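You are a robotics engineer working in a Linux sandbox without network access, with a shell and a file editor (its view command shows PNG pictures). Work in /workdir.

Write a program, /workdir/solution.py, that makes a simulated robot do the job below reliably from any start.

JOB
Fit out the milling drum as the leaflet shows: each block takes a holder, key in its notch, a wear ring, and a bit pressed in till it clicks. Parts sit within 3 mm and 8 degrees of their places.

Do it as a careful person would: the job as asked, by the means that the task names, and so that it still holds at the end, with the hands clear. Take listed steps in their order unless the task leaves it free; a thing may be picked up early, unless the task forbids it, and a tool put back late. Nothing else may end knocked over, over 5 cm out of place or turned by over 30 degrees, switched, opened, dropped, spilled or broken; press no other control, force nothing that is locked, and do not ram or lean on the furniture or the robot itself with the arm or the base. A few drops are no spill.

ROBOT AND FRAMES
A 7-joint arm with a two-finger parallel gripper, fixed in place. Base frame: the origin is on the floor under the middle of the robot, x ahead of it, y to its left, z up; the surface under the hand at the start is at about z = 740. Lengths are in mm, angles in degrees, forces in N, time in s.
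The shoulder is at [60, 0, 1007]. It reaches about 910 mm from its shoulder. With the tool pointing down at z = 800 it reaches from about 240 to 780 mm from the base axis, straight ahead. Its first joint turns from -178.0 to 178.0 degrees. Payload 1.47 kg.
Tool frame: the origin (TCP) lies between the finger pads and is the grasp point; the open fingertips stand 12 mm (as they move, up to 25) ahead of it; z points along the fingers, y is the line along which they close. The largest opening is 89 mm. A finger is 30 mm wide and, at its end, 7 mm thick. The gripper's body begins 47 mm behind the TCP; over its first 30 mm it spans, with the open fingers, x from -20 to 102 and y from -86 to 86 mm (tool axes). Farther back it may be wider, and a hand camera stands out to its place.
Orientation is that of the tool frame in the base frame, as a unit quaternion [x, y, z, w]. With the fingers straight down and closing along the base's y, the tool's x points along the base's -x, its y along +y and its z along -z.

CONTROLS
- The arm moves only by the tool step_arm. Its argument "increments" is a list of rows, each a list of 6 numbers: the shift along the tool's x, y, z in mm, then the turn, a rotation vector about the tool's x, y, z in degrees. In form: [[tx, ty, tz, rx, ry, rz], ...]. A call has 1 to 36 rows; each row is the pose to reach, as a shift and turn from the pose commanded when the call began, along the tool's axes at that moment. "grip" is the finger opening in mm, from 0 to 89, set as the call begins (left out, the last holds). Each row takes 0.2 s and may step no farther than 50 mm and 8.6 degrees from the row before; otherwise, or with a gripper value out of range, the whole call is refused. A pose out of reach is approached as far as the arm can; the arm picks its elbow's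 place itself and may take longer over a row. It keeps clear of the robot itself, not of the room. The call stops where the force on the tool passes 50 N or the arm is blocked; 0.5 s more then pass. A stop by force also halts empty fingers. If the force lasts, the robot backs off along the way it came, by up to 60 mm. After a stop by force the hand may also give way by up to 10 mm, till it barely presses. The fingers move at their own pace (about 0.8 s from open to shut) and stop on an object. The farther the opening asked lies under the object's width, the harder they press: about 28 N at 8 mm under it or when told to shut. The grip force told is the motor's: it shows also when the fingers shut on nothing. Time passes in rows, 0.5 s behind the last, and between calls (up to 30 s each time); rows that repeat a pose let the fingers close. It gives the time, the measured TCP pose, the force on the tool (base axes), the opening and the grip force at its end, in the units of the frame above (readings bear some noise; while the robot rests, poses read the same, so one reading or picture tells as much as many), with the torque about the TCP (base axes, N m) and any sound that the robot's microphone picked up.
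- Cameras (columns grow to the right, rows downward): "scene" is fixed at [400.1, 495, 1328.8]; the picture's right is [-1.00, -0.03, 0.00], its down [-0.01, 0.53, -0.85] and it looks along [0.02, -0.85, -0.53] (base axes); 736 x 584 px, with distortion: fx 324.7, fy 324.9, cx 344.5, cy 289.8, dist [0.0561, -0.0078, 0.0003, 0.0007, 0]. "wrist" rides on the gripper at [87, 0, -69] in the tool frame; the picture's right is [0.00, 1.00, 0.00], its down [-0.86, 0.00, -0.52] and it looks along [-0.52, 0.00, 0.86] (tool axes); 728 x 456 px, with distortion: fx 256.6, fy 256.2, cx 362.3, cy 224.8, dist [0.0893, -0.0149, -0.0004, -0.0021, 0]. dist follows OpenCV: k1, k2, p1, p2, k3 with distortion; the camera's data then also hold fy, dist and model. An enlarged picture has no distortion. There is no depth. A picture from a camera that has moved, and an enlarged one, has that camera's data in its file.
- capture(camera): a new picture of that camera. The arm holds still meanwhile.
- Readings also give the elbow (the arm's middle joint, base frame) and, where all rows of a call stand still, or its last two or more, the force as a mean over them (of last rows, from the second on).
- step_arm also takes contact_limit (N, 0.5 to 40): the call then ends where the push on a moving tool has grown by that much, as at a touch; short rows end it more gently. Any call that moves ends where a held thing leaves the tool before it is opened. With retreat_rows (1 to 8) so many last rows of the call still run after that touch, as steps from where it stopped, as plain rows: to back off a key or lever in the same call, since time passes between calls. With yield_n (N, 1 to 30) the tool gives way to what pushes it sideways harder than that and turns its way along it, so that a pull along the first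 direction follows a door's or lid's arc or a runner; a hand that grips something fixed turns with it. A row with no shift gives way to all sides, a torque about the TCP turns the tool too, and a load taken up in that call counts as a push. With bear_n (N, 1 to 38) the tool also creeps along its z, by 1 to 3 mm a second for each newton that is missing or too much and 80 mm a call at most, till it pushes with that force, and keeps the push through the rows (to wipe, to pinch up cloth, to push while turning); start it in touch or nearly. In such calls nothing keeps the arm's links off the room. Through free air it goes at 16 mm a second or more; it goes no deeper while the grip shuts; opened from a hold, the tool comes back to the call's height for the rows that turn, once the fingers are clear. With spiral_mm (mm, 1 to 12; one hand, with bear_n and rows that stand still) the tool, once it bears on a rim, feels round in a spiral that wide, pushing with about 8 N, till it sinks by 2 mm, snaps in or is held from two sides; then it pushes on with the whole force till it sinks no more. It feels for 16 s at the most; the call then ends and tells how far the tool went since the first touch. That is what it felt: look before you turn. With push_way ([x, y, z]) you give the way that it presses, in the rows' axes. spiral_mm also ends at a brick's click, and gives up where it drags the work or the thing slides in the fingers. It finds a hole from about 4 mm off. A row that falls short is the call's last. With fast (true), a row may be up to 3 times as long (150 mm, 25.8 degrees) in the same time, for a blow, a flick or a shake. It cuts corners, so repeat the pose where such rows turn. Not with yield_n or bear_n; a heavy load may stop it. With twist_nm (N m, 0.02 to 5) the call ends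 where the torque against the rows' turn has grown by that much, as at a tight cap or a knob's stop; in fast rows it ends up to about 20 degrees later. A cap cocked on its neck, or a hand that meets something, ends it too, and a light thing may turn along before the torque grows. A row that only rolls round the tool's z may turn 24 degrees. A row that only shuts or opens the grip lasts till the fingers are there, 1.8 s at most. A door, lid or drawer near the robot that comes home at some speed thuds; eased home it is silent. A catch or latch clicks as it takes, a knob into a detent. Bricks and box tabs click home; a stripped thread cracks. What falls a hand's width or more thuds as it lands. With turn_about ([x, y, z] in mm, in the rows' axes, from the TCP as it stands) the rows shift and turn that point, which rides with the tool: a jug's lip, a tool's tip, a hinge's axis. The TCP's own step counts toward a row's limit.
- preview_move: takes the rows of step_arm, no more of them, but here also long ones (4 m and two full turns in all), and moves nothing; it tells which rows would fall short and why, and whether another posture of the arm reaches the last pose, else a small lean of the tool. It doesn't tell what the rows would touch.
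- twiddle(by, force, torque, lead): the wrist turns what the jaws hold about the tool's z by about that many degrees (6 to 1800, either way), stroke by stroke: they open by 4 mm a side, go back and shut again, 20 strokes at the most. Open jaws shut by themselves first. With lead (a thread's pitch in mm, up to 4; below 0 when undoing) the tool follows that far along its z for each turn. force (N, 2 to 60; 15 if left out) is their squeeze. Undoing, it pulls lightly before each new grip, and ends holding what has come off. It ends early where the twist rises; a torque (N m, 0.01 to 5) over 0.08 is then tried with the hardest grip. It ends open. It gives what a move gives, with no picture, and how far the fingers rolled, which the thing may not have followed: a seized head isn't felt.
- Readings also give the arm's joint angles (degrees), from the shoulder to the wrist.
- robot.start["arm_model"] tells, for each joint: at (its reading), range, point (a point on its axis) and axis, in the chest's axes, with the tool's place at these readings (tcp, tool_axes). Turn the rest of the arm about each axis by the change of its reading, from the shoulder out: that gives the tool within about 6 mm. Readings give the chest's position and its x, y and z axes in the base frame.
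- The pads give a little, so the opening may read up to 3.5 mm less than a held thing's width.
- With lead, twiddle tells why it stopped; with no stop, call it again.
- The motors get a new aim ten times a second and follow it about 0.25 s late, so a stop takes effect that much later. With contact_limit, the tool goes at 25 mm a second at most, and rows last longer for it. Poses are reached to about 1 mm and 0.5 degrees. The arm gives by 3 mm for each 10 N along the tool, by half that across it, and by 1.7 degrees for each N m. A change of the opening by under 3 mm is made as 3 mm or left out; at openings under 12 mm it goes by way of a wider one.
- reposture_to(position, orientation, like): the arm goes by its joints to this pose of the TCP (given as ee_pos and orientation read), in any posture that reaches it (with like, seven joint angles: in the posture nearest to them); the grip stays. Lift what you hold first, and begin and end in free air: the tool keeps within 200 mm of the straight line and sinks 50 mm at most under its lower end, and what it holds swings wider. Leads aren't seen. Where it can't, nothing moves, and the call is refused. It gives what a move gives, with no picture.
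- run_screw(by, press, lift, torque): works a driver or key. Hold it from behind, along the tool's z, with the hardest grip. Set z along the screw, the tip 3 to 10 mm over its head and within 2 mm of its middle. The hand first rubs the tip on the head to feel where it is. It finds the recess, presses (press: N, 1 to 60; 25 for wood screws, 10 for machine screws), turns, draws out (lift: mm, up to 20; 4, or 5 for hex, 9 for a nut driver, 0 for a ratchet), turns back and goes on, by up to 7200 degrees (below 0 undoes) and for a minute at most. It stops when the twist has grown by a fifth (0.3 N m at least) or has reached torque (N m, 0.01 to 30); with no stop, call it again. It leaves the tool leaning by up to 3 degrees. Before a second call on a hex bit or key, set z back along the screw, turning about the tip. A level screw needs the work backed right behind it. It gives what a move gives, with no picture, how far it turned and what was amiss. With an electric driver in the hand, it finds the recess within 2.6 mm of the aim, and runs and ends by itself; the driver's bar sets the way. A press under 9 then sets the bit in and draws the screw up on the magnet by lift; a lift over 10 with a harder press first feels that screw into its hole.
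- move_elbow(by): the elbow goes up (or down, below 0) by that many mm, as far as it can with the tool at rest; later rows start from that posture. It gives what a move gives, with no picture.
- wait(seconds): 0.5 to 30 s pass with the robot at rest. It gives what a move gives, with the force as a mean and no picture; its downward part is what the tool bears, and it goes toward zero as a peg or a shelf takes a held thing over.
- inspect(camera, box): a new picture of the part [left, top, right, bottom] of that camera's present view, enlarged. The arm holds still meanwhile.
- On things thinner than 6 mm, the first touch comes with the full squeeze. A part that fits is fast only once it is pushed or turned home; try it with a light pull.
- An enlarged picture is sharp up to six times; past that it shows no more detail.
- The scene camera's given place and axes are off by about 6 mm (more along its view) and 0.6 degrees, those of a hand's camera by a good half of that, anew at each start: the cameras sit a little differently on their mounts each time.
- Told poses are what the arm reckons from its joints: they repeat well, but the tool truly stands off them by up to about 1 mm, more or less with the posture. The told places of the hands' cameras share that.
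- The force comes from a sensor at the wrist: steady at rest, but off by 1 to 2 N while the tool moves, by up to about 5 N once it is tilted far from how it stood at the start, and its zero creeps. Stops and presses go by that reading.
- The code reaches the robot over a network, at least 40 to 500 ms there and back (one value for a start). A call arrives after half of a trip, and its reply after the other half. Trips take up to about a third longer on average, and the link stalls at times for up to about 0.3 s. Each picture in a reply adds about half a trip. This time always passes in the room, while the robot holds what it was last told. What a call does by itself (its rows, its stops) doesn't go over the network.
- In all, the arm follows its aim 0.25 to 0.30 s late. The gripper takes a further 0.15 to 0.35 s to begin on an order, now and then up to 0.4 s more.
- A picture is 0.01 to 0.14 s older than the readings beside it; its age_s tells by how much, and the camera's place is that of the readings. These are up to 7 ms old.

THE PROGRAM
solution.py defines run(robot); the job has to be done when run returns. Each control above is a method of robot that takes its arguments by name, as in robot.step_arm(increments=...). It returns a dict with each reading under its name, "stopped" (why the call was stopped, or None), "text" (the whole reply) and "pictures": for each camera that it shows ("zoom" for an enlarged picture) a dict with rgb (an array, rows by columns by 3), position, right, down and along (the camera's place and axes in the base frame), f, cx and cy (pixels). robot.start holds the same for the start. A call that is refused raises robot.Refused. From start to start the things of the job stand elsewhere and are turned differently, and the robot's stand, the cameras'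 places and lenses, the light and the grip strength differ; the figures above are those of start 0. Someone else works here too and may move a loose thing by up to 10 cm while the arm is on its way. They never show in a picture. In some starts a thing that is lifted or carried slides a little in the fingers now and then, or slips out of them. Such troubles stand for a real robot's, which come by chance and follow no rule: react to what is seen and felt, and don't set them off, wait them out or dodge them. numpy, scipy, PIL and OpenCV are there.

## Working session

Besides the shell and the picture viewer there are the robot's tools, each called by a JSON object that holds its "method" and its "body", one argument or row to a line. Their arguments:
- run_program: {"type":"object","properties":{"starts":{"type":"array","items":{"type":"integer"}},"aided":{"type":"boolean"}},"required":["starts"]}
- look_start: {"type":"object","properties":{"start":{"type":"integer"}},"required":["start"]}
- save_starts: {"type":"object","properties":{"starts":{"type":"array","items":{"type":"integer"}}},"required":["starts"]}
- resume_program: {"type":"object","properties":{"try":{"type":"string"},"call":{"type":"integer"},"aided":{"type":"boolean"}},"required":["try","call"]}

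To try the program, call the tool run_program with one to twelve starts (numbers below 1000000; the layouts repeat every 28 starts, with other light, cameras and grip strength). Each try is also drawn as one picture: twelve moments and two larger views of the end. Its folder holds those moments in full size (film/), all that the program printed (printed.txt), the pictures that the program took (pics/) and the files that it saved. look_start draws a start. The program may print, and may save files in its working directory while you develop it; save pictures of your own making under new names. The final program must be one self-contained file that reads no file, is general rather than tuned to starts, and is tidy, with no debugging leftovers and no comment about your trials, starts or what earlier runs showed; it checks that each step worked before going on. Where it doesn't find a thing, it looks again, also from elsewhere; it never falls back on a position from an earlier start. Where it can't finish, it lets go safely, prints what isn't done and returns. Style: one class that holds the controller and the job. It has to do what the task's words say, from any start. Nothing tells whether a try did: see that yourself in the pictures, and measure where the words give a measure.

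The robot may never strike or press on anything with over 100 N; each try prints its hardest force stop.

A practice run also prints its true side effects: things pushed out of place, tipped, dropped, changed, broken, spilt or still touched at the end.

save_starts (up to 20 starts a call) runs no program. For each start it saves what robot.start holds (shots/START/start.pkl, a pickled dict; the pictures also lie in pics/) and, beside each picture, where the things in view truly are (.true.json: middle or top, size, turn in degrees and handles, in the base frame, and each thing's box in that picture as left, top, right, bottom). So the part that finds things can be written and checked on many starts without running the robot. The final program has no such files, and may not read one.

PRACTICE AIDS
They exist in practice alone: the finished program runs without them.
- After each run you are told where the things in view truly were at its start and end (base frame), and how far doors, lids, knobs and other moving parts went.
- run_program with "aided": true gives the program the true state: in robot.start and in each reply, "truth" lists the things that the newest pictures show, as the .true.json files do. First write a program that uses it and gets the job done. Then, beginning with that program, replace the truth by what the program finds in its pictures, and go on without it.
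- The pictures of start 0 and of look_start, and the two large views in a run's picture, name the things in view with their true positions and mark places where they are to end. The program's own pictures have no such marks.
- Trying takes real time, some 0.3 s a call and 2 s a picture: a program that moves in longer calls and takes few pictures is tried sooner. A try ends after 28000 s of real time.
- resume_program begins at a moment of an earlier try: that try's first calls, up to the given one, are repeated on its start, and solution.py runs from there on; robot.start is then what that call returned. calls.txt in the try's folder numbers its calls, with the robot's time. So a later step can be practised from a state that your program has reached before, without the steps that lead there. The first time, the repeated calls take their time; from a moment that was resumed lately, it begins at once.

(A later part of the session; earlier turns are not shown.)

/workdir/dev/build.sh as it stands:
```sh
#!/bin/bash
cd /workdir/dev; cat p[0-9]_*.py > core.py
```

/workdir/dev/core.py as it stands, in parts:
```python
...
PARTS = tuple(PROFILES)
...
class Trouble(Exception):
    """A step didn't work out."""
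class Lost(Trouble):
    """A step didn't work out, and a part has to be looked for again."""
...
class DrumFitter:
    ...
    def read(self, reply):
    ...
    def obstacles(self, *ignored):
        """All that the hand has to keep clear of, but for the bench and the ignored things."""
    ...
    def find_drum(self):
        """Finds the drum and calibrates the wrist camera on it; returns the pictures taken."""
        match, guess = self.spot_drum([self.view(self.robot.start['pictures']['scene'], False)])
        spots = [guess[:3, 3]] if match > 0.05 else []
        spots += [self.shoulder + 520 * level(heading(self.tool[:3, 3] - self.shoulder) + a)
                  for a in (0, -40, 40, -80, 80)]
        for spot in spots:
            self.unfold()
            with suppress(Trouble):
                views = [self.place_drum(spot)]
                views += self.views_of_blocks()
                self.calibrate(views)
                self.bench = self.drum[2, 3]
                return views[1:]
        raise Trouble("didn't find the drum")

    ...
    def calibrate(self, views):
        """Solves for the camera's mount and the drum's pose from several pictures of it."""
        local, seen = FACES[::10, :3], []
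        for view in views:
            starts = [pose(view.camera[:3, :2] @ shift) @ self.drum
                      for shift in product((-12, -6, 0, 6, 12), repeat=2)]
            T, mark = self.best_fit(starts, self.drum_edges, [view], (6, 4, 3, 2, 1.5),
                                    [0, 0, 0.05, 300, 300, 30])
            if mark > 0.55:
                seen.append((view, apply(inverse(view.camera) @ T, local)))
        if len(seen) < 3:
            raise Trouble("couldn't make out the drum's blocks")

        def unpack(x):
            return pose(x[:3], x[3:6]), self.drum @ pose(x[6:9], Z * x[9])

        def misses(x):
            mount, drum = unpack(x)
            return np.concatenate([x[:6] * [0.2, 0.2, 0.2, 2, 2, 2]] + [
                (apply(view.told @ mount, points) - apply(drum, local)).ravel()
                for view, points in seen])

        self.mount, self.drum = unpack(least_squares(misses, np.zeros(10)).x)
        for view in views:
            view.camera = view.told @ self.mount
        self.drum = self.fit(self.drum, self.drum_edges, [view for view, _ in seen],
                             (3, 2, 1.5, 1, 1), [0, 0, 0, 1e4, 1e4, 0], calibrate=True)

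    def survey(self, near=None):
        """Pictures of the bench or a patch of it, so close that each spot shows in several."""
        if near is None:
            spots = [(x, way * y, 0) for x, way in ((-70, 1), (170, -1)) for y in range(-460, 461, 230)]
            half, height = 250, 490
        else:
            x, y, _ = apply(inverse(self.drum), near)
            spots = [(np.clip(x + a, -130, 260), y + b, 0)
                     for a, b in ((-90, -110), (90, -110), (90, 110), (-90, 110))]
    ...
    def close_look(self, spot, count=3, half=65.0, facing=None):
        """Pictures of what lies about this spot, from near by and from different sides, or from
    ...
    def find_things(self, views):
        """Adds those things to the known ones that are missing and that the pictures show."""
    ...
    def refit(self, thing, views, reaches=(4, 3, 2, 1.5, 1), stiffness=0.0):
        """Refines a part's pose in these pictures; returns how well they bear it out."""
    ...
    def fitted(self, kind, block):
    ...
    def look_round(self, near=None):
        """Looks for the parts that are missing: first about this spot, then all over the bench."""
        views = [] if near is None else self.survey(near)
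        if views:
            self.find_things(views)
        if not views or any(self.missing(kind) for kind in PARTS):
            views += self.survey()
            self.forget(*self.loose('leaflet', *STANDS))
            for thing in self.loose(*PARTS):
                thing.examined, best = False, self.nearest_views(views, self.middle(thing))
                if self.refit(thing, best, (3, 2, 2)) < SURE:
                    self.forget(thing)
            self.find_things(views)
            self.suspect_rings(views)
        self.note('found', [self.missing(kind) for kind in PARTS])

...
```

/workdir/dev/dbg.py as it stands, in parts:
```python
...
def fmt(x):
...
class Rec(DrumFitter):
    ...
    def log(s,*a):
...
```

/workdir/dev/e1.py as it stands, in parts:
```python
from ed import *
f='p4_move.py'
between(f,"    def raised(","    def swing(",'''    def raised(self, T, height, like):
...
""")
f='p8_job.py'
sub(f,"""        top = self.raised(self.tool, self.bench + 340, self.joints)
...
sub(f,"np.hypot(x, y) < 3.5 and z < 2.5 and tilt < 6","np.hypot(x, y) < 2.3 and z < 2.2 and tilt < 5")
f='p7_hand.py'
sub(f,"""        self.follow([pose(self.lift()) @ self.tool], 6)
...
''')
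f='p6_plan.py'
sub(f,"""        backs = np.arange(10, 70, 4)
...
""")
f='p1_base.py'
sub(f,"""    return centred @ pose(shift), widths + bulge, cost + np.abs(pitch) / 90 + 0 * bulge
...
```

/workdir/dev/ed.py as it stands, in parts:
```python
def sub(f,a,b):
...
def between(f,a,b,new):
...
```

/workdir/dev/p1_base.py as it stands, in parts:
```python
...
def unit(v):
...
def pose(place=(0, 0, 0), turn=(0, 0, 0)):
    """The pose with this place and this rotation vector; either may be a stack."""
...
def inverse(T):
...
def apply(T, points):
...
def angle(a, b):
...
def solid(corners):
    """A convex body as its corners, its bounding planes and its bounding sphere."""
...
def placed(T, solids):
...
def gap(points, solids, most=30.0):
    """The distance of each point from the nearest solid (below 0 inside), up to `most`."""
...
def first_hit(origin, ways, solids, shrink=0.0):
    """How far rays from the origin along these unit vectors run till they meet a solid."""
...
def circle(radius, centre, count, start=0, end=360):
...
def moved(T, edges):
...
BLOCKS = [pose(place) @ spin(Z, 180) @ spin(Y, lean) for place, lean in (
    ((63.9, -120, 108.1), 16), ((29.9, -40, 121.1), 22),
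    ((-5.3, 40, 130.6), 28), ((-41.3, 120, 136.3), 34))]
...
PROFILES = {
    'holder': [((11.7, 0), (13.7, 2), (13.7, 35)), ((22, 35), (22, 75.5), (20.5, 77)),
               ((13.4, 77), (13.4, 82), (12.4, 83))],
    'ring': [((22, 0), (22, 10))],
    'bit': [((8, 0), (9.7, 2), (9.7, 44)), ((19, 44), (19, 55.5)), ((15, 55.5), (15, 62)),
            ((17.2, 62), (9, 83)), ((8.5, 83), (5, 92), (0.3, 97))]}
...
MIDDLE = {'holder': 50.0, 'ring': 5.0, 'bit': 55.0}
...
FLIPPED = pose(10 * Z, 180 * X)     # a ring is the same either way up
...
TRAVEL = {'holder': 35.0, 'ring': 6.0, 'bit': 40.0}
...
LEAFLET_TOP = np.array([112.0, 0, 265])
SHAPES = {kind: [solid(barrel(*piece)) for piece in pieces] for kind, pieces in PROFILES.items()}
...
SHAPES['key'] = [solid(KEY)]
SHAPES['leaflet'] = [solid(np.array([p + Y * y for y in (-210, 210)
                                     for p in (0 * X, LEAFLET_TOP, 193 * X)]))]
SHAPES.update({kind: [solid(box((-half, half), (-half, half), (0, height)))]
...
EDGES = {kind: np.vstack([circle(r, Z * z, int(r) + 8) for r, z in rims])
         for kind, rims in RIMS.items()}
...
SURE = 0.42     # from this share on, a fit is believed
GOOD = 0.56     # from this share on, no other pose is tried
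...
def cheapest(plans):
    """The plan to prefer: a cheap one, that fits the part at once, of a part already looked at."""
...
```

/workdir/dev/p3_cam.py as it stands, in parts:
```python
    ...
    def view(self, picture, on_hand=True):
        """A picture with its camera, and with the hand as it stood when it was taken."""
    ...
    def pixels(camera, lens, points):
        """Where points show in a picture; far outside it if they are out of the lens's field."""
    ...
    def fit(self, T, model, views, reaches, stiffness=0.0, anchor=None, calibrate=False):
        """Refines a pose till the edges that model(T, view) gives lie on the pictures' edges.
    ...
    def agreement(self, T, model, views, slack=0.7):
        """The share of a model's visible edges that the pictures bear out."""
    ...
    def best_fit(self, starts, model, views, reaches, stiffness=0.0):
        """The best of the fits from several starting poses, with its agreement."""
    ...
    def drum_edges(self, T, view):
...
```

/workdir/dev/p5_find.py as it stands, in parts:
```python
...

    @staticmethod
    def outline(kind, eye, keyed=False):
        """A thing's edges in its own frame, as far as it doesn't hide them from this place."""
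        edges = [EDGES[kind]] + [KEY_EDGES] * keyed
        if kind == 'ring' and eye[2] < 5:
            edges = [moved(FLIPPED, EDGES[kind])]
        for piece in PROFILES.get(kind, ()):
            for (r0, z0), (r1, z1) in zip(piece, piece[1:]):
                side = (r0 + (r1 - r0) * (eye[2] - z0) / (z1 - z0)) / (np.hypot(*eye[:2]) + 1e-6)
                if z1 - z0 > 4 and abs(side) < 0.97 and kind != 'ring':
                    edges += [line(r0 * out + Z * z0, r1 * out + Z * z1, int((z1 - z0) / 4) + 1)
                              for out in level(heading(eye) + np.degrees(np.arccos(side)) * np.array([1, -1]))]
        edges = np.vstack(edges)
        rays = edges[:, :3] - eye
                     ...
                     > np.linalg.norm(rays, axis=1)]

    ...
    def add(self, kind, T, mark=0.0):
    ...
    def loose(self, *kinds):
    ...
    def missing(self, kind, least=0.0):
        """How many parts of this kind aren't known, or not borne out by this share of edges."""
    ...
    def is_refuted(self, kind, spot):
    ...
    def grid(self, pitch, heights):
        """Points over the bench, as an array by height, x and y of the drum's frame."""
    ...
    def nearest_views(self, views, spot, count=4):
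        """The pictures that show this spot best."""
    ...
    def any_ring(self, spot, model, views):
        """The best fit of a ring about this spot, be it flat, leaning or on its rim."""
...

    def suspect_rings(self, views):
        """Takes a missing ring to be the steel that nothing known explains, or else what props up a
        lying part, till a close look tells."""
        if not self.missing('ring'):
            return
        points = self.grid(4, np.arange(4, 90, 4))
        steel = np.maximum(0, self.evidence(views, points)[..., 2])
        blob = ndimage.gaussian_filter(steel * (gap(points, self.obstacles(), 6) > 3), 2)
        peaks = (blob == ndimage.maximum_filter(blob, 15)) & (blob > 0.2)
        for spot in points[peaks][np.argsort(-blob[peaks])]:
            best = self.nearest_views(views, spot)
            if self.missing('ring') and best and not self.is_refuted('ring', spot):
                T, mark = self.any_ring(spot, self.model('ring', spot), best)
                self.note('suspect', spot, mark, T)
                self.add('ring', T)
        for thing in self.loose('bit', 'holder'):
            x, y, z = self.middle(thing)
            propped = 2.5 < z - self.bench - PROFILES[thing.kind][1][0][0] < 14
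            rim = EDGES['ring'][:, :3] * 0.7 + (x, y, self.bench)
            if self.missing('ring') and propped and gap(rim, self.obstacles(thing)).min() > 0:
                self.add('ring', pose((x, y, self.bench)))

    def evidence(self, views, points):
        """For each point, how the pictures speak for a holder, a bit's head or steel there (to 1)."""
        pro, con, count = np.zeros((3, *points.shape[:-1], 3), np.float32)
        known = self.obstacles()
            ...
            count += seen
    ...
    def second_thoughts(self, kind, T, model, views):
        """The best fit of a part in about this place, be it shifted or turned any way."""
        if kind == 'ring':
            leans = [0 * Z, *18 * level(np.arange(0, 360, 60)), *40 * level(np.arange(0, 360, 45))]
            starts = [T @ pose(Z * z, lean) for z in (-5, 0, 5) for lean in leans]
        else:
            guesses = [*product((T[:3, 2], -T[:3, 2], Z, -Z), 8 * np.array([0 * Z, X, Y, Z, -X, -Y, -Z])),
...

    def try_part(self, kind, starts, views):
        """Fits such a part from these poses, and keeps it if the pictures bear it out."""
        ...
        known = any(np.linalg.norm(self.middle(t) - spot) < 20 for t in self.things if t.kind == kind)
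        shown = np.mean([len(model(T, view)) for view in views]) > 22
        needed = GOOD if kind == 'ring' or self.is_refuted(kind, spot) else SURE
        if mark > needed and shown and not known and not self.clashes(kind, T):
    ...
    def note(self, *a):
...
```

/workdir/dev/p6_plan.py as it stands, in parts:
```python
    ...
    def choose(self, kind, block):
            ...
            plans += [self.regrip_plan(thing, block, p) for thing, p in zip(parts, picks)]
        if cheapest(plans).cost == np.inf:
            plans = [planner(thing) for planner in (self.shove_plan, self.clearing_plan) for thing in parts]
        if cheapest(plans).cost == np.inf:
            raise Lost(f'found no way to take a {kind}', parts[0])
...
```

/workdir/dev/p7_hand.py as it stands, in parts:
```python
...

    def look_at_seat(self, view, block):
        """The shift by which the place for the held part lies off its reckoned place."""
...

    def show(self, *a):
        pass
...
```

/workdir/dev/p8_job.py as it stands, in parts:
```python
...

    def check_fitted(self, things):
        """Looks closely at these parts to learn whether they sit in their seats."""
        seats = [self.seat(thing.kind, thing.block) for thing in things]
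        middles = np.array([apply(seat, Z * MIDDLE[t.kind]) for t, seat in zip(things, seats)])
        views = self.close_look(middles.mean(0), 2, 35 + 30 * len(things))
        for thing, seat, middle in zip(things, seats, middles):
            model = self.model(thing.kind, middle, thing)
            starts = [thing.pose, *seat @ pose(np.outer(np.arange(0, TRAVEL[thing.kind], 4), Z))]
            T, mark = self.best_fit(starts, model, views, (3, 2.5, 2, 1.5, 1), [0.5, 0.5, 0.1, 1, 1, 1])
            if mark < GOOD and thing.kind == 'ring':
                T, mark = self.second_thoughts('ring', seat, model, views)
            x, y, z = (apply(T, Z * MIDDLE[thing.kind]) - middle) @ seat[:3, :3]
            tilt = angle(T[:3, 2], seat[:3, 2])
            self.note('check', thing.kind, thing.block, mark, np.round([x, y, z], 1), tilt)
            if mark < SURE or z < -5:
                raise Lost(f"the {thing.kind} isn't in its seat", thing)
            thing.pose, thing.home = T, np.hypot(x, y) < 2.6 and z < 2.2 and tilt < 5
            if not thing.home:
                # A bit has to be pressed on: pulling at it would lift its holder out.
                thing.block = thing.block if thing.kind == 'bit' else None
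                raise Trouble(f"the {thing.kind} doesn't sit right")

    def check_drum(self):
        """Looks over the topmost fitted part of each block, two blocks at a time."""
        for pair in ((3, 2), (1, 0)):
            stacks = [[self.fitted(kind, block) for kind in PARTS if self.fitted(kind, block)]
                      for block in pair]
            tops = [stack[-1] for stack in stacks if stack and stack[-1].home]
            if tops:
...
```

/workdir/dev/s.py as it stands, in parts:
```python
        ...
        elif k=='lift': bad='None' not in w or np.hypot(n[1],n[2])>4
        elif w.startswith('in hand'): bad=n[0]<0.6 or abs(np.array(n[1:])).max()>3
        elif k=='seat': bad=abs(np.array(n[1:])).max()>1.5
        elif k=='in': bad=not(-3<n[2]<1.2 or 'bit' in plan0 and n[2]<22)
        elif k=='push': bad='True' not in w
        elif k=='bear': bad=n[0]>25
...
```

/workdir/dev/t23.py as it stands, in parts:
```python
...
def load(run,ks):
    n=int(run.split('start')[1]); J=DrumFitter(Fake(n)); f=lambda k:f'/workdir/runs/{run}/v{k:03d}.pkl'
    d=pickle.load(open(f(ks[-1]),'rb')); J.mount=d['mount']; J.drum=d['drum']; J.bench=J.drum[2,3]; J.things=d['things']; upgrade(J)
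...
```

View /workdir/view/a.png

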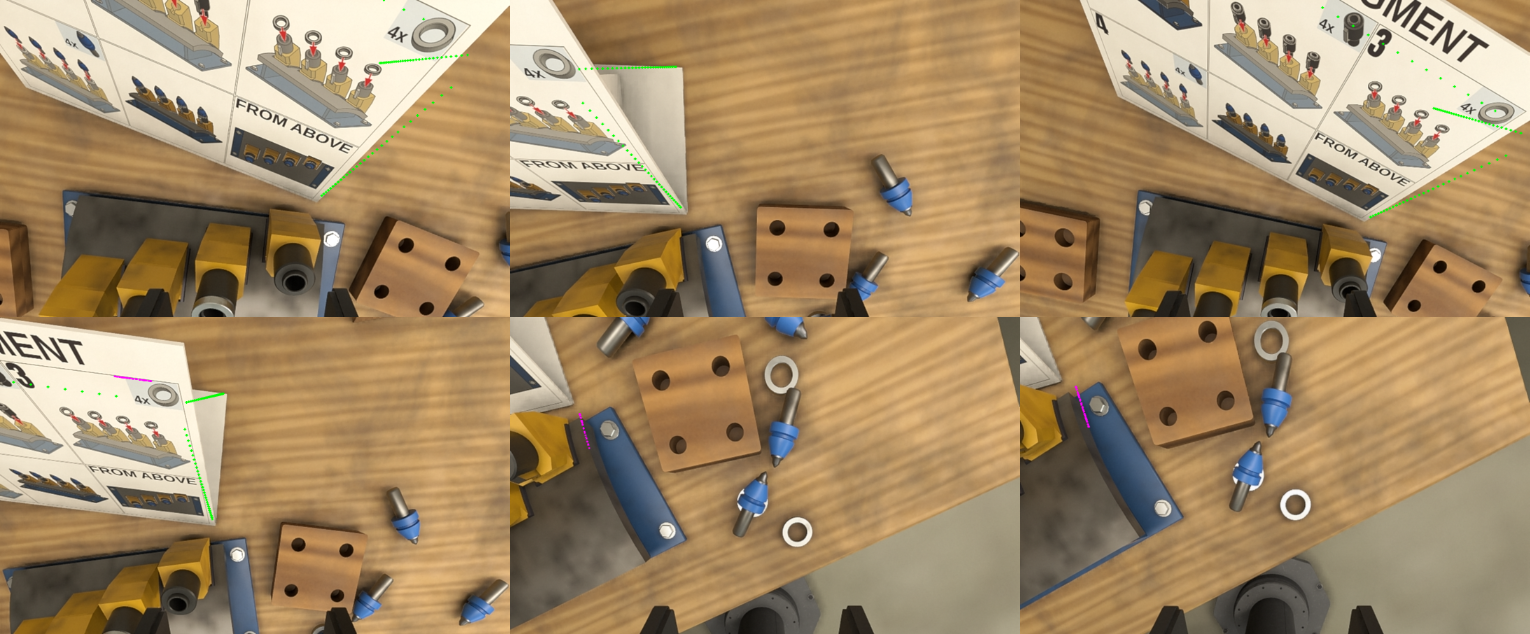

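```bash
cd /workdir/dev; cat ed.py; cat > e2.py <<'E'
from ed import *
sub('p1_base.py',"""SHAPES['leaflet'] = [solid(np.array([p + Y * y for y in (-210, 210)
                                     for p in (0 * X, LEAFLET_TOP, 193 * X)]))]""",
"""SHAPES['leaflet'] = [solid(np.array([p + Y * y for y in (-210, 210) for p in (
    0 * X, LEAFLET_TOP, LEAFLET_TOP + 81 * X, 193 * X)]))]""")
sub('p5_find.py',"""        if kind == 'ring' and eye[2] < 5:
            edges = [moved(FLIPPED, EDGES[kind])]
""","""        if kind == 'ring':
            edges = [moved(T, EDGES[kind]) for T in (np.eye(4), FLIPPED)
                     if angle(eye - 5 * Z, T[:3, 2]) < 105]
""")
sub('p3_cam.py','''    @staticmethod
    def in_sight(view, points, solids, shrink=0.5):
        """Which of the points no solid hides."""
        eye = view.camera[:3, 3]
        return first_hit(eye, unit(points - eye), solids, shrink) > np.linalg.norm(
            points - eye, axis=1)
''','''    def in_sight(self, view, points, solids, shrink=0.5):
        """Which of the points lie in the picture, with no solid before them."""
        eye, at = view.camera[:3, 3], self.pixels(view.camera, view.lens, points)
        framed = ((at > 0) & (at < view.rgb.shape[1::-1])).all(1)
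        return framed & (first_hit(eye, unit(points - eye), solids, shrink)
                         > np.linalg.norm(points - eye, axis=1))
''')
sub('p5_find.py',"""        shown = np.mean([len(model(T, view)) for view in views]) > 22
""","""        shown = np.mean([len(model(T, view)) for view in views]) > 22 and (
            kind != 'ring' or self.is_open_to(T, views))
""")
sub('p5_find.py','''    def try_part(self''','''    @staticmethod
    def is_open_to(T, views):
        """Whether a picture looks into a ring in this pose; edge on, it is like any straight edge."""
        return any(abs(unit(view.camera[:3, 3] - T[:3, 3]) @ T[:3, 2]) > 0.4 for view in views)

    def try_part(self''')
between('p5_find.py','    def suspect_rings(','    def evidence(','''    def suspect_rings(self, views):
        """Takes a missing ring to be what props up a lying part, or else the steel that nothing
        known explains, till a close look tells."""
        for thing in sorted(self.loose('bit', 'holder'), key=lambda t: -self.middle(t)[2]):
            x, y, z = self.middle(thing)
            spot = np.array([x, y, self.bench + 5])
            propped = 2.5 < z - self.bench - PROFILES[thing.kind][1][0][0] < 14
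            room = gap(spot + circle(15, 0, 12)[:, :3], self.obstacles(thing)).min()
            if self.missing('ring') and propped and room > 0 and not self.is_refuted('ring', spot):
                self.add('ring', pose(spot - 5 * Z))
        if not self.missing('ring'):
            return
        points = self.grid(4, np.arange(4, 90, 4))
        steel = np.maximum(0, self.evidence(views, points)[..., 2])
        blob = ndimage.gaussian_filter(steel * (gap(points, self.obstacles(), 6) > 3), 2)
        peaks = (blob == ndimage.maximum_filter(blob, 15)) & (blob > 0.2)
        for spot in points[peaks][np.argsort(-blob[peaks])]:
            best = self.nearest_views(views, spot)
            if self.missing('ring') and best:
                T, mark = self.any_ring(spot, self.model('ring', spot), best)
                self.note('suspect', spot, mark, T)
                if not any(self.is_refuted('ring', p) for p in (spot, apply(T, 5 * Z))):
                    self.add('ring', T)

''')
sub('p6_plan.py',"""        if cheapest(plans).cost == np.inf:
            raise Lost(f'found no way to take a {kind}', parts[0])
        return cheapest(plans)""","""        if cheapest(plans).cost < np.inf:
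            return cheapest(plans)
        if parts[-1].examined:
            raise Lost(f'found no way to take a {kind}', parts[0])
        return SimpleNamespace(act='look', thing=parts[-1])""")
between('p7_hand.py','    def look_at_seat(','    def show(','''    def locate_block(self, block, views, parts=()):
        """The shift by which a block shows off its reckoned place, going by these parts on it or
        else by its face; how well the pictures bear that out; and by how many edges."""
        face = self.drum @ BLOCKS[block]
        marks = [(self.model(t.kind, face[:3, 3], t), inverse(face) @ t.pose) for t in parts]
        hiding = [s for t in self.things if t is self.held or t.block is not None and not parts
                  for s in placed(self.tool @ t.in_hand if t is self.held else t.pose,
                                  SHAPES[t.kind] + SHAPES['key'] * t.keyed)]

        def model(F, view):
            edges = np.vstack([whole(F @ inner, view) for whole, inner in marks]
                              or [self.drum_edges(F @ inverse(BLOCKS[block]), view)])
            edges = edges[np.linalg.norm(edges[:, :3] - F[:3, 3], axis=1) < 70]
            return edges[self.in_sight(view, edges[:, :3], hiding, -0.5)]

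        stiffness = [0.5, 0.5, 3 if len(views) == 1 else 0.5, 300, 300, 300]
        F = self.fit(face, model, views, (3, 2, 1.5, 1, 0.7), stiffness)
        mark, count = self.agreement(F, model, views), sum(len(model(F, view)) for view in views)
        self.note('seat', mark, inverse(face) @ F, count)
        self.show(views[0], model(F, views[0]))
        return F @ inverse(face) if mark > SURE else np.eye(4), mark, count

    def look_at_seat(self, view, block):
        """The shift by which the place for the held part lies off its reckoned place."""
        below = [t for t in self.things if t.block == block]
        shift, mark, count = self.locate_block(block, [view], below)
        if below and mark < SURE + 0.03 and count > 35 and not self.setbacks[self.held.kind][block]:
            self.sound_up_to = None
            raise Trouble("the block doesn't look as it should")
        return shift

''')
between('p8_job.py','    def check_fitted(','    def check_drum(','''    def check_fitted(self, things):
        """Looks closely at these parts to learn whether they sit in their seats."""
        seats = [self.seat(thing.kind, thing.block) for thing in things]
        middles = np.array([apply(seat, Z * MIDDLE[t.kind]) for t, seat in zip(things, seats)])
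        faces = [apply(self.drum @ BLOCKS[thing.block], 0 * Z) for thing in things]
        views = self.close_look(np.mean([*middles, *faces], 0), 2, 45 + 30 * len(things))
        for thing, seat, middle in zip(things, seats, middles):
            model = self.model(thing.kind, middle, thing)
            starts = [thing.pose, *seat @ pose(np.outer(np.arange(0, TRAVEL[thing.kind], 4), Z))]
            T, mark = self.best_fit(starts, model, views, (3, 2.5, 2, 1.5, 1),
                                    [0.5, 0.5, 0.1, 1, 1, 1])
            if mark < GOOD and thing.kind == 'ring':
                T, mark = self.second_thoughts('ring', seat, model, views)
            T = inverse(self.locate_block(thing.block, views)[0]) @ T
            x, y, z = (apply(T, Z * MIDDLE[thing.kind]) - middle) @ seat[:3, :3]
            tilt = angle(T[:3, 2], seat[:3, 2])
            self.note('check', thing.kind, thing.block, mark, np.round([x, y, z], 1), tilt)
            if mark < SURE or z < -5:
                raise Lost(f"the {thing.kind} isn't in its seat", thing)
            # A holder or a ring that is all the way down is centred by its seat.
            aside = np.hypot(x, y) > (2.6 if thing.kind == 'bit' else 4)
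            thing.pose, thing.home = T, z < 2.2 and tilt < 5 and not aside
            if not thing.home:
                # A bit has to be pressed on: pulling at it would lift its holder out.
                thing.block = thing.block if thing.kind == 'bit' else None
                raise Trouble(f"the {thing.kind} doesn't sit right")

''')
E
python3 e2.py; ./build.sh; grep -n "check " ../runs/035_start80/log.txt | head -8; grep -h "check " ../runs/035_start7[4-9]/log.txt | head -70 | awk '{print $1,$2,$4,$5,$6,$7,$8,$9,$10,$11}' | head -5; cat t25.py
```

```text
def sub(f,a,b):
    s=open(f).read(); assert s.count(a)>=1,(f,a); open(f,'w').write(s.replace(a,b,1))
def between(f,a,b,new):
    s=open(f).read(); i=s.index(a); j=s.index(b,i); open(f,'w').write(s[:i]+new+s[j:])
74:[166 v46] check holder 3 0.80 [ 1.5 -0.5 -0.3] 0.27
75:[166 v46] check holder 2 0.74 [ 0.9 -0.3 -0.2] 0.27
76:[176 v48] check holder 1 0.76 [ 2.6  0.4 -0. ] 0.18
100:[228 v58] check holder 3 0.79 [ 1.4 -0.2 -0.4] 0.38
101:[228 v58] check holder 2 0.74 [ 0.6  0.1 -0.1] 0.42
102:[238 v60] check holder 1 0.74 [ 2.7  0.4 -0.1] 0.29
126:[290 v70] check holder 3 0.80 [ 1.7 -0.6 -0.5] 0.35
127:[290 v70] check holder 2 0.75 [ 0.9 -0.2 -0.4] 0.37
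[156 v41] holder 1 0.71 [ 0.4 -0.2 -0.2] 0.46
[156 v41] holder 0 0.73 [-0.3 -0. -0.5] 0.39 
[385 v82] holder 3 0.75 [0.7 0.2 0.2] 0.36 
[385 v82] holder 2 0.73 [ 0.5 -0.1 0.3] 0.39
[395 v84] holder 1 0.70 [ 0.4 -0.2 -0.1] 0.59
"""regression of the finder on the first surveys of recorded runs"""
from t23 import *
import re
for run in sys.argv[1:]:
    k=int(re.search(r'v(\d+)\] found',open(f'/workdir/runs/{run}/log.txt').read())[1])
    J,vs=load(run,range(3,k+1)); old=pickle.load(open(f'/workdir/runs/{run}/v{k+1:03d}.pkl','rb'))['things']; J.things=[]
    log=[]; J.note=lambda *a: log.append(a)
    t=time.time(); J.find_things(vs[-10:]+vs[:-10]); J.suspect_rings(); t=time.time()-t
    out=[]
    for o in old:
        if o.kind in PARTS:
            n=min([t for t in J.things if t.kind==o.kind],key=lambda t:np.linalg.norm(J.middle(t)-J.middle(o)))
            if np.linalg.norm(J.middle(n)-J.middle(o))>3 or angle(n.pose[:3,2],o.pose[:3,2])>10: out.append((o.kind,J.middle(o).round(),J.middle(n).round()))
    print(run,f'{t:.0f}s',len(log),[J.missing(k) for k in PARTS],'min marks',[round(min(t.mark for t in J.things if t.kind==k),2) for k in PARTS],out,
          'doubt',[(a[1],round(a[2],2),round(a[3])) for a in log if SURE<a[2]<GOOD and a[3]>-5],flush=True)
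```

```bash
cd /workdir/dev; cat > t38.py <<'E'
"""relative seat check on recorded views"""
from t23 import *
import re,os
for run in sys.argv[1:]:
    L=open(f'/workdir/runs/{run}/log.txt').read(); seen={}
    for k,kind,b,rest in re.findall(r'v(\d+)\] check (\w+) (\d) (.*)',L): seen.setdefault(int(k),[]).append((kind,int(b),rest))
    for k,items in list(seen.items())[:8]:
        if not os.path.exists(f'/workdir/runs/{run}/v{k:03d}.pkl'): continue
        J,vs=load(run,[k-1,k]); J.close_look=lambda *a,**kw: vs; log=[]; J.note=lambda *a: log.append(a)
        try: J.check_fitted([J.fitted(kind,b) for kind,b,_ in items])
        except Trouble as e: print(e)
        for (kind,b,rest),s,c in zip(items,log[::2],log[1::2]): print(run[4:],k,kind,b,'old',re.sub(' +',' ',rest),'| face',round(s[1],2),s[2][:3,3].round(1),s[3],'| new',c[4])
E
python3 t38.py 035_start80 035_start82 035_start75 035_start81 2>&1 | cut -c1-150
sed -i 's/J.suspect_rings();/J.suspect_rings(vs);/; s/^          .doubt.*$/          flush=True)/' t25.py; (python3 t25.py $(cd ../runs; ls -d 035_*) 2>&1 | cut -c1-250)
```

```text
start80 46 holder 3 old 0.80 [ 1.5 -0.5 -0.3] 0.27 | face 0.87 [ 0.5 -0.6 -0.5] 65 | new [0.9 0.  0.2]
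start80 46 holder 2 old 0.74 [ 0.9 -0.3 -0.2] 0.27 | face 0.82 [ 0.2 -0.5 -0.5] 86 | new [0.7 0.1 0.3]
start80 48 holder 1 old 0.76 [ 2.6 0.4 -0. ] 0.18 | face 0.85 [ 1.7  0.3 -0.2] 80 | new [0.9 0.  0.2]
start80 58 holder 3 old 0.79 [ 1.4 -0.2 -0.4] 0.38 | face 0.86 [ 0.4 -0.2 -0.6] 66 | new [ 1.  -0.   0.2]
start80 58 holder 2 old 0.74 [ 0.6 0.1 -0.1] 0.42 | face 0.81 [-0.1 -0.1 -0.5] 86 | new [0.7 0.2 0.3]
start80 60 holder 1 old 0.74 [ 2.7 0.4 -0.1] 0.29 | face 0.81 [ 1.8  0.5 -0.3] 80 | new [ 0.9 -0.2  0.2]
start80 70 holder 3 old 0.80 [ 1.7 -0.6 -0.5] 0.35 | face 0.84 [ 0.7 -0.5 -0.7] 65 | new [ 1.  -0.1  0.2]
start80 70 holder 2 old 0.75 [ 0.9 -0.2 -0.4] 0.37 | face 0.82 [ 0.6 -0.4 -0.7] 86 | new [0.3 0.2 0.3]
start80 72 holder 1 old 0.74 [2.6 0.3 0.2] 0.27 | face 0.84 [1.7 0.5 0. ] 80 | new [ 0.9 -0.1  0.2]
start80 82 holder 3 old 0.80 [ 1.4 -0.5 -0.4] 0.25 | face 0.86 [ 0.5 -0.5 -0.5] 66 | new [1.  0.  0.1]
start80 82 holder 2 old 0.73 [ 0.8 -0.2 -0.2] 0.50 | face 0.82 [ 0.2 -0.5 -0.5] 86 | new [0.6 0.3 0.3]
start80 84 holder 1 old 0.74 [2.5 0.4 0.1] 0.25 | face 0.85 [ 1.6  0.5 -0.2] 79 | new [ 0.9 -0.   0.2]
start80 84 holder 0 old 0.75 [ 1.8 1.1 -0.2] 0.22 | face 0.84 [ 1.4  0.5 -0.3] 73 | new [0.4 0.6 0.1]
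start82 46 holder 3 old 0.79 [ 1.4 -0.3 -0.3] 0.38 | face 0.83 [ 0.7 -0.4 -0.2] 64 | new [ 0.7  0.1 -0.1]
start82 46 holder 2 old 0.77 [ 1. 0. -0.3] 0.49 | face 0.85 [ 0.6 -0.4 -0.2] 91 | new [ 0.3  0.4 -0.1]
start82 48 holder 1 old 0.79 [ 1.7 0. -0.6] 0.23 | face 0.77 [ 0.9 -0.5 -0.6] 79 | new [0.8 0.6 0. ]
start82 48 holder 0 old 0.71 [ 0.8 1.1 -0.6] 0.09 | face 0.7 [ 0.8 -0.5 -0.7] 73 | new [0.1 1.6 0.1]
start82 77 ring 3 old 0.85 [ 1.9 -0.1 -0.9] 0.20 | face 0.78 [ 1.  -0.3 -0.4] 65 | new [ 0.9  0.2 -0.5]
start82 77 ring 2 old 0.79 [ 1.4 0.1 -0.9] 0.15 | face 0.78 [-0.3 -0.3 -0.3] 88 | new [ 1.7  0.3 -0.6]
start82 79 ring 1 old 0.80 [ 1.7 -0.9 -0.9] 0.12 | face 0.85 [ 1.  -0.4 -0.3] 83 | new [ 0.6 -0.5 -0.6]
start82 79 ring 0 old 0.80 [ 1.3 -0.1 -1. ] 0.22 | face 0.78 [ 0.9 -0.5 -0.6] 71 | new [ 0.4  0.4 -0.4]
start82 101 bit 3 old 0.76 [ 1.7 -0.3 -1.2] 0.40 | face 0.72 [ 1.2 -0.3 -0.4] 60 | new [ 0.6  0.1 -0.8]
start82 101 bit 2 old 0.71 [0.7 0.1 0.2] 0.32 | face 0.75 [-0.3 -0.3 -0.3] 85 | new [1.  0.4 0.6]
start82 103 bit 1 old 0.71 [ 1.6 -0.7 -1.3] 0.62 | face 0.81 [ 1.3 -0.5 -1. ] 84 | new [ 0.3 -0.2 -0.3]
start82 103 bit 0 old 0.72 [ 0.2 0.4 -0.7] 0.84 | face 0.72 [ 1.3 -0.4 -0.6] 62 | new [-1.1  0.8 -0.1]
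start75 56 holder 3 old 0.76 [1. 0.1 0.3] 0.57 | face 0.84 [ 0.3 -0.1  0.2] 66 | new [0.7 0.3 0.1]
start75 56 holder 2 old 0.73 [0.8 0.2 0.2] 0.53 | face 0.86 [ 0.2 -0.1  0.1] 88 | new [0.6 0.2 0. ]
start75 58 holder 1 old 0.72 [0.8 0.1 0. ] 0.45 | face 0.86 [0.1 0.  0. ] 81 | new [ 0.8  0.  -0. ]
start75 58 holder 0 old 0.80 [-0.1 0.5 -0.3] 0.15 | face 0.87 [ 0.1  0.1 -0.1] 73 | new [-0.2  0.4 -0.1]
start75 84 ring 3 old 0.82 [ 1.3 -0. -0.1] 0.09 | face 0.83 [ 0.3 -0.   0.4] 66 | new [ 1.  -0.  -0.5]
start75 84 ring 2 old 0.79 [ 1.2 -0.1 -0. ] 0.49 | face 0.84 [0.  0.  0.3] 84 | new [ 1.1 -0.1 -0.3]
start75 86 ring 1 old 0.83 [ 0.9 0.7 -0.2] 0.37 | face 0.85 [0.1 0.2 0.2] 77 | new [ 0.8  0.4 -0.3]
start75 86 ring 0 old 0.83 [-0.3 0.5 -0.4] 0.50 | face 0.85 [0.3 0.2 0.2] 72 | new [-0.5  0.3 -0.5]
start75 108 bit 3 old 0.77 [ 0.4 0.1 -0.2] 0.61 | face 0.81 [-0.   0.   0.2] 59 | new [ 0.4  0.1 -0.4]
start75 108 bit 2 old 0.77 [0.3 0. 0.5] 1.04 | face 0.83 [-0.   0.1  0. ] 78 | new [ 0.3 -0.   0.4]
start75 110 bit 1 old 0.74 [-0.3 -0.1 0.2] 0.97 | face 0.84 [-0.1  0.2  0.4] 74 | new [-0.2 -0.3 -0.2]
start75 110 bit 0 old 0.75 [-0.7 0.3 0.7] 1.20 | face 0.82 [0.2 0.1 0.6] 71 | new [-0.8  0.2  0.1]
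start81 46 holder 3 old 0.79 [ 1.3 -0.4 -0.2] 0.26 | face 0.87 [ 0.5 -0.3 -0.2] 66 | new [ 0.8 -0.1  0. ]
start81 46 holder 2 old 0.79 [ 1. -0.2 -0.2] 0.29 | face 0.88 [ 0.3 -0.2 -0.2] 83 | new [ 0.6 -0.  -0. ]
start81 48 holder 1 old 0.78 [ 0.3 0. -0.5] 0.48 | face 0.86 [-0.4  0.2 -0.5] 81 | new [ 0.7 -0.2 -0. ]
start81 48 holder 0 old 0.82 [-0.1 0. -0.6] 0.23 | face 0.89 [-0.4  0.2 -0.5] 73 | new [ 0.3 -0.2 -0.2]
start81 70 ring 3 old 0.84 [ 1. -0.1 -0.7] 0.12 | face 0.86 [ 0.2 -0.1 -0.1] 66 | new [ 0.8 -0.1 -0.6]
start81 70 ring 2 old 0.82 [ 0.8 0.1 -0.4] 0.63 | face 0.9 [ 0.2 -0.2 -0.1] 81 | new [ 0.6  0.2 -0.3]
start81 72 ring 1 old 0.82 [ 0.5 0.4 -0.4] 0.18 | face 0.85 [-0.1  0.3 -0.1] 77 | new [ 0.6  0.2 -0.3]
start81 72 ring 0 old 0.85 [ 0.6 0.6 -0.5] 0.47 | face 0.89 [-0.1  0.2 -0.1] 73 | new [ 0.7  0.3 -0.4]
start81 112 bit 3 old 0.76 [ 0.3 0.3 -0.7] 0.33 | face 0.84 [ 0.1  0.1 -0.1] 59 | new [ 0.2  0.2 -0.6]
start81 112 bit 2 old 0.78 [ 0.1 0.3 -0.2] 0.96 | face 0.88 [ 0.2  0.  -0.2] 72 | new [-0.1  0.2  0.1]
start81 114 bit 1 old 0.75 [-0.5 -0.2 -0.7] 1.00 | face 0.8 [-0.2  0.  -0.4] 74 | new [-0.3 -0.2 -0.3]
start81 114 bit 0 old 0.77 [-0.7 0.1 -0.1] 1.04 | face 0.85 [-0.1  0.1 -0.5] 72 | new [-0.5  0.1  0.4]
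035_start68 34s 11 [0, 0, 0] min marks [np.float64(0.68), 0.0, np.float64(0.69)] [('ring', array([ 403., -374.,  759.]), array([ 400., -375.,  745.]))]
035_start74 48s 11 [0, 0, 0] min marks [np.float64(0.56), 0.0, np.float64(0.65)] [('ring', array([ 321., -146.,  761.]), array([ 353., -286.,  745.]))]
035_start75 33s 11 [0, 0, 0] min marks [np.float64(0.66), 0.0, np.float64(0.71)] []
035_start76 13s 12 [0, 0, 0] min marks [np.float64(0.68), np.float64(0.8), np.float64(0.61)] []
035_start77 13s 12 [0, 0, 0] min marks [np.float64(0.65), np.float64(0.85), np.float64(0.66)] []
035_start78 12s 12 [0, 0, 0] min marks [np.float64(0.63), np.float64(0.78), np.float64(0.66)] []
035_start79 12s 12 [0, 0, 0] min marks [np.float64(0.66), np.float64(0.83), np.float64(0.73)] []
035_start80 81s 11 [0, 0, 0] min marks [np.float64(0.48), 0.0, np.float64(0.49)] []
035_start81 13s 12 [0, 0, 0] min marks [np.float64(0.62), np.float64(0.9), np.float64(0.68)] []
035_start82 12s 12 [0, 0, 0] min marks [np.float64(0.66), np.float64(0.74), np.float64(0.7)] []
035_start911 35s 12 [0, 0, 0] min marks [np.float64(0.55), np.float64(0.84), np.float64(0.65)] []
035_start915 38s 11 [0, 0, 0] min marks [np.float64(0.71), 0.0, np.float64(0.73)] []
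```

```bash
cd /workdir/dev; cat > e2.py <<'E'
from ed import *
sub('p5_find.py',"""            propped = 2.5 < z - self.bench - PROFILES[thing.kind][1][0][0] < 14
""","""            propped = (abs(thing.pose[2, 2]) < 0.6
                       and 2.5 < z - self.bench - PROFILES[thing.kind][1][0][0] < 14)
""")
E
python3 e2.py; ./build.sh; cat > t39.py <<'E'
"""calibration with the survey's views"""
from t23 import *
import re
for run in sys.argv[1:]:
    k=int(re.search(r'v(\d+)\] found',open(f'/workdir/runs/{run}/log.txt').read())[1])
    J,vs=load(run,range(3,k+1)); things=pickle.load(open(f'/workdir/runs/{run}/v{k+1:03d}.pkl','rb'))['things']; J.things=things; J.note=lambda *a:0
    def marks():
        out=[]
        for t in things:
            if t.kind in PARTS and t.mark:
                out.append(J.refit(t,J.nearest_views(vs,J.middle(t)),(3,2,2,1.5)))
        return f'{np.mean(out):.2f}/{min(out):.2f}'
    a=marks(); s=f'{dbg.fmt(J.mount)} {dbg.fmt(J.drum)}'
    use=[v for v in vs if len(J.drum_edges(J.drum,v))>60]
    J.drum=J.fit(J.drum,J.drum_edges,use,(5,4,3,2,1.5,1,1),[0,0,0,1e4,1e4,0],calibrate=True)
    for v in vs: v.camera=v.told@J.mount
    print(run[4:],len(use),a,s,'\n         ->',marks(),dbg.fmt(J.mount),dbg.fmt(J.drum))
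E
python3 t39.py $(cd ../runs; ls -d 035_* 027_*) 2>&1 | sed 's/  */ /g'
```

```text
start21 9 0.73/0.60 [-0.3 1.2 2.9][-0.3 0.1 0.4] [492.1 100.7 739.6][0. 0. 0.] 
 -> 0.76/0.60 [-0.5 0.8 1.4][-0.4 0.2 0.2] [491.8 100.5 740.6][0. 0. 0.2]
start22 9 0.78/0.67 [-2.3 2.1 0.6][-0.1 0.3 -0.3] [417.2 347.6 739.7][ 0. 0. 45.2] 
 -> 0.79/0.68 [-2.1 2.5 -0.3][-0.1 0.3 -0.4] [417.2 347.4 740.3][ 0. 0. 45.3]
start23 9 0.73/0.62 [-2.3 0.7 -0.6][ 0.2 -0.1 -0.1] [589.2 99.5 739.8][-0. 0. 0.3] 
 -> 0.76/0.66 [-0.9 1.6 -0.9][ 0.4 -0.3 -0.1] [589.2 99.5 739.8][0. 0. 0.2]
start24 9 0.74/0.62 [-1. 2.7 3.3][-0.5 -0.3 0.1] [312.1 453.5 738.5][-0. -0. 45.2] 
 -> 0.75/0.62 [-0.8 3. 1.9][-0.6 -0.3 0.1] [311.9 453.4 739.3][-0. -0. 45.2]
start25 9 0.75/0.61 [ 0.8 -2.4 2.8][ 0. -0.3 -0.3] [541.4 49.1 739.1][-0. -0. 0.2] 
 -> 0.77/0.61 [ 1.4 -2. 1.6][ 0. -0.4 -0.3] [541.2 49.1 739.8][-0. -0. 0.1]
start26 10 0.77/0.61 [ 0.4 -1.1 7.2][ 0.3 -0.2 0.2] [488.3 347.1 739.4][-0. 0. 45.3] 
 -> 0.76/0.61 [ 1. -1.2 6.8][ 0.2 -0.3 0.3] [488.2 347.1 739.8][ 0. 0. 45.3]
start38 9 0.73/0.59 [1.9 0.1 4.2][-0.4 0. 0.1] [590.9 100. 739.2][ 0. -0. 0.2] 
 -> 0.75/0.59 [ 2.1 -0.2 3.3][-0.5 -0. 0. ] [590.7 100.1 739.8][0. 0. 0.2]
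start61 9 0.74/0.59 [-1.3 -0.7 -1. ][0.1 0.2 0.7] [440.1 350.7 740.3][0. 0. 0.3] 
 -> 0.75/0.59 [-0.9 -0.6 -1.4][0.1 0.2 0.7] [440.1 350.7 740.4][0. 0. 0.4]
start64 9 0.67/0.56 [-0.6 2.6 8.3][-0.4 0.1 -0. ] [541. 48.4 740.6][-0. -0. 0.5] 
 -> 0.68/0.59 [0.9 3.1 7.4][-0.4 -0.2 0.2] [540.9 48.6 741. ][-0. -0. 0.2]
Traceback (most recent call last):
 File "/workdir/dev/t39.py", line 5, in <module>
 k=int(re.search(r'v(\d+)\] found',open(f'/workdir/runs/{run}/log.txt').read())[1])
 ~~~~~~~~~~~~~~~~~~~~~~~~~~~~~~~~~~~~~~~~~~~~~~~~~~~~~~~~~~~~~~~~~~~~~~~~^^^
TypeError: 'NoneType' object is not subscriptable
```

```bash
cd /workdir/dev; python3 t39.py $(cd ../runs; ls -d 035_*) 2>&1 | sed 's/  */ /g'
```

```text
start68 9 0.76/0.68 [ 0.4 2.7 -1.5][0.4 0.2 0.2] [490.2 0.9 739.8][0. 0. 0.2] 
 -> 0.77/0.69 [ 0.5 2.8 -2. ][0.4 0.2 0.1] [490.2 0.9 740. ][0. 0. 0.4]
start74 9 0.70/0.57 [ 1.5 -2. 6.2][ 0.2 -0.3 0. ] [489.9 149.4 739.1][0. 0. 0.1] 
 -> 0.70/0.57 [ 1.7 -2.2 6.1][ 0.2 -0.3 0. ] [489.9 149.4 739. ][0. 0. 0.2]
start75 9 0.76/0.65 [ 1. 0.6 -1.6][ 0. -0.1 0.2] [382.3 381.9 739.4][ 0. 0. 45.2] 
 -> 0.76/0.64 [ 1.3 0.1 -1.9][-0.1 -0.1 0.2] [382.3 381.9 739.7][ 0. 0. 45.2]
start76 9 0.76/0.61 [-0.5 0.2 1.1][ 0.2 0.4 -0.3] [489.7 50.3 740. ][0. 0. 0.3] 
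 -> 0.77/0.64 [-0.4 0.2 0.7][ 0.2 0.4 -0.2] [489.7 50.4 740.1][0. 0. 0.2]
start77 9 0.76/0.65 [ 1.5 -2.4 1.8][-0.5 0. 0.2] [490.7 100.1 739.3][0. 0. 0.3] 
 -> 0.76/0.65 [ 1.7 -2.1 1.5][-0.4 -0. 0.3] [490.6 100.1 739.3][0. 0. 0.2]
start78 9 0.74/0.63 [-1.4 -1.1 4.4][ 0.1 0.2 -0.1] [417.8 347.1 739.4][ 0. 0. 45.2] 
 -> 0.75/0.63 [-0.9 -1. 3.7][ 0. 0.1 -0.1] [417.7 347. 739.8][ 0. 0. 45.2]
start79 9 0.77/0.65 [ 1.6 -1.7 1.3][0.1 0.2 0.2] [590.7 99.7 738.1][0. 0. 0.2] 
 -> 0.78/0.66 [ 2. -1.5 0.8][0.1 0.1 0.2] [590.6 99.7 738.3][0. 0. 0.2]
start80 9 0.57/0.49 [ 3.6 2.2 -8.8][ 0.3 0.2 -0.4] [313. 452.9 740.4][-0. -0. 45.7] 
 -> 0.73/0.62 [ 5.3 2.6 -10.4][ 0.3 -0.2 -0. ] [312.8 452.8 741.7][-0. -0. 45.2]
start81 9 0.77/0.63 [2.2 2.9 0.9][-0. 0.1 0.1] [540.4 49.7 739.8][0. 0. 0.2] 
 -> 0.78/0.63 [2.8 3.3 0.1][0. 0. 0.1] [540.3 49.7 740.1][0. 0. 0.2]
start82 10 0.75/0.66 [1.1 0.4 1.9][-0.1 0.2 0.1] [488.5 347.4 740.6][-0. -0. 45.4] 
 -> 0.75/0.68 [1.4 0.4 0.8][-0.1 0.1 0.2] [488.4 347.3 741.2][-0. -0. 45.3]
start911 9 0.71/0.55 [-3.1 1.9 2.6][-0.1 0.3 -0.1] [540.4 -50.8 738.8][0. 0. 0.1] 
 -> 0.71/0.54 [-2.9 1.8 2.3][-0.2 0.2 -0.1] [540.3 -50.8 739. ][0. 0. 0.1]
start915 9 0.78/0.71 [-2. -0.9 -4.8][0. 0.1 0. ] [382.3 382.2 740.5][-0. -0. 45.3] 
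 -> 0.78/0.71 [-1.4 -0.5 -5.4][0. 0. 0.] [382.2 382.1 740.7][-0. -0. 45.3]
```

```bash
cd /workdir/dev; cat > e2.py <<'E'
from ed import *
sub('p4_move.py',"""        self.mount, self.drum = unpack(least_squares(misses, np.zeros(10)).x)
        for view in views:
            view.camera = view.told @ self.mount
        self.drum = self.fit(self.drum, self.drum_edges, [view for view, _ in seen],
                             (3, 2, 1.5, 1, 1), [0, 0, 0, 1e4, 1e4, 0], calibrate=True)
""",'''        self.mount, self.drum = unpack(least_squares(misses, np.zeros(10)).x)
        self.adjust([view for view, _ in seen], (3, 2, 1.5, 1, 1))

    def adjust(self, views, reaches):
        """Refines the camera's mount and the drum's pose in those pictures that show the blocks."""
        for view in views:
            view.camera = view.told @ self.mount
        showing = [view for view in views if len(self.drum_edges(self.drum, view)) > 60]
        self.drum = self.fit(self.drum, self.drum_edges, showing, reaches,
                             [0, 0, 0, 1e4, 1e4, 0], calibrate=True)
        self.bench = self.drum[2, 3]
        for view in views:
            view.camera = view.told @ self.mount
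''')
sub('p4_move.py',"""                self.calibrate(views)
                self.bench = self.drum[2, 3]
""","""                self.calibrate(views)
""")
sub('p8_job.py',"""        views += self.survey()
        self.find_things(views)
        self.suspect_rings(views)
        self.note('found'""","""        views += self.survey()
        self.adjust(views, (5, 4, 3, 2, 1.5, 1, 1))
        self.find_things(views)
        self.suspect_rings(views)
        self.note('found'""")
E
python3 e2.py; ./build.sh; grep -n "adjust" core.py; python3 t25.py 035_start74 | cut -c1-200; sed -i "s/elif k=='seat': bad=abs(np.array(n\[1:\])).max()>1.5/elif k=='seat': bad=n[0]<0.5 or abs(np.array(n[1:4])).max()>2/; s/elif k=='push': bad='True' not in w/elif k=='push': bad=False/; s/elif k=='lowered': bad=.*/elif k=='lowered': bad=abs(n[2])>6 or 'None' in w\n        elif k=='on': bad=n[2]>3\n        elif k=='notch': bad=n[1]<5/; s/bad=not(-3<n\[2\]<1.2 or 'bit' in plan0 and n\[2\]<22)/bad=not(-3<n[2]<3.5 or 'bit' in plan0 and n[2]<28)/; s/bad=n\[0\]<0.6 or abs(np.array(n\[1:\])).max()>3/bad=n[0]<0.6 or abs(np.array(n[1:])).max()>5/" s.py
```

```text
866:        self.adjust([view for view, _ in seen], (3, 2, 1.5, 1, 1))
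868:    def adjust(self, views, reaches):
2157:        self.adjust(views, (5, 4, 3, 2, 1.5, 1, 1))
035_start74 41s 11 [0, 0, 0] min marks [np.float64(0.56), 0.0, np.float64(0.65)] [('ring', array([ 321., -146.,  761.]), array([ 341., -146.,  744.]))]
```

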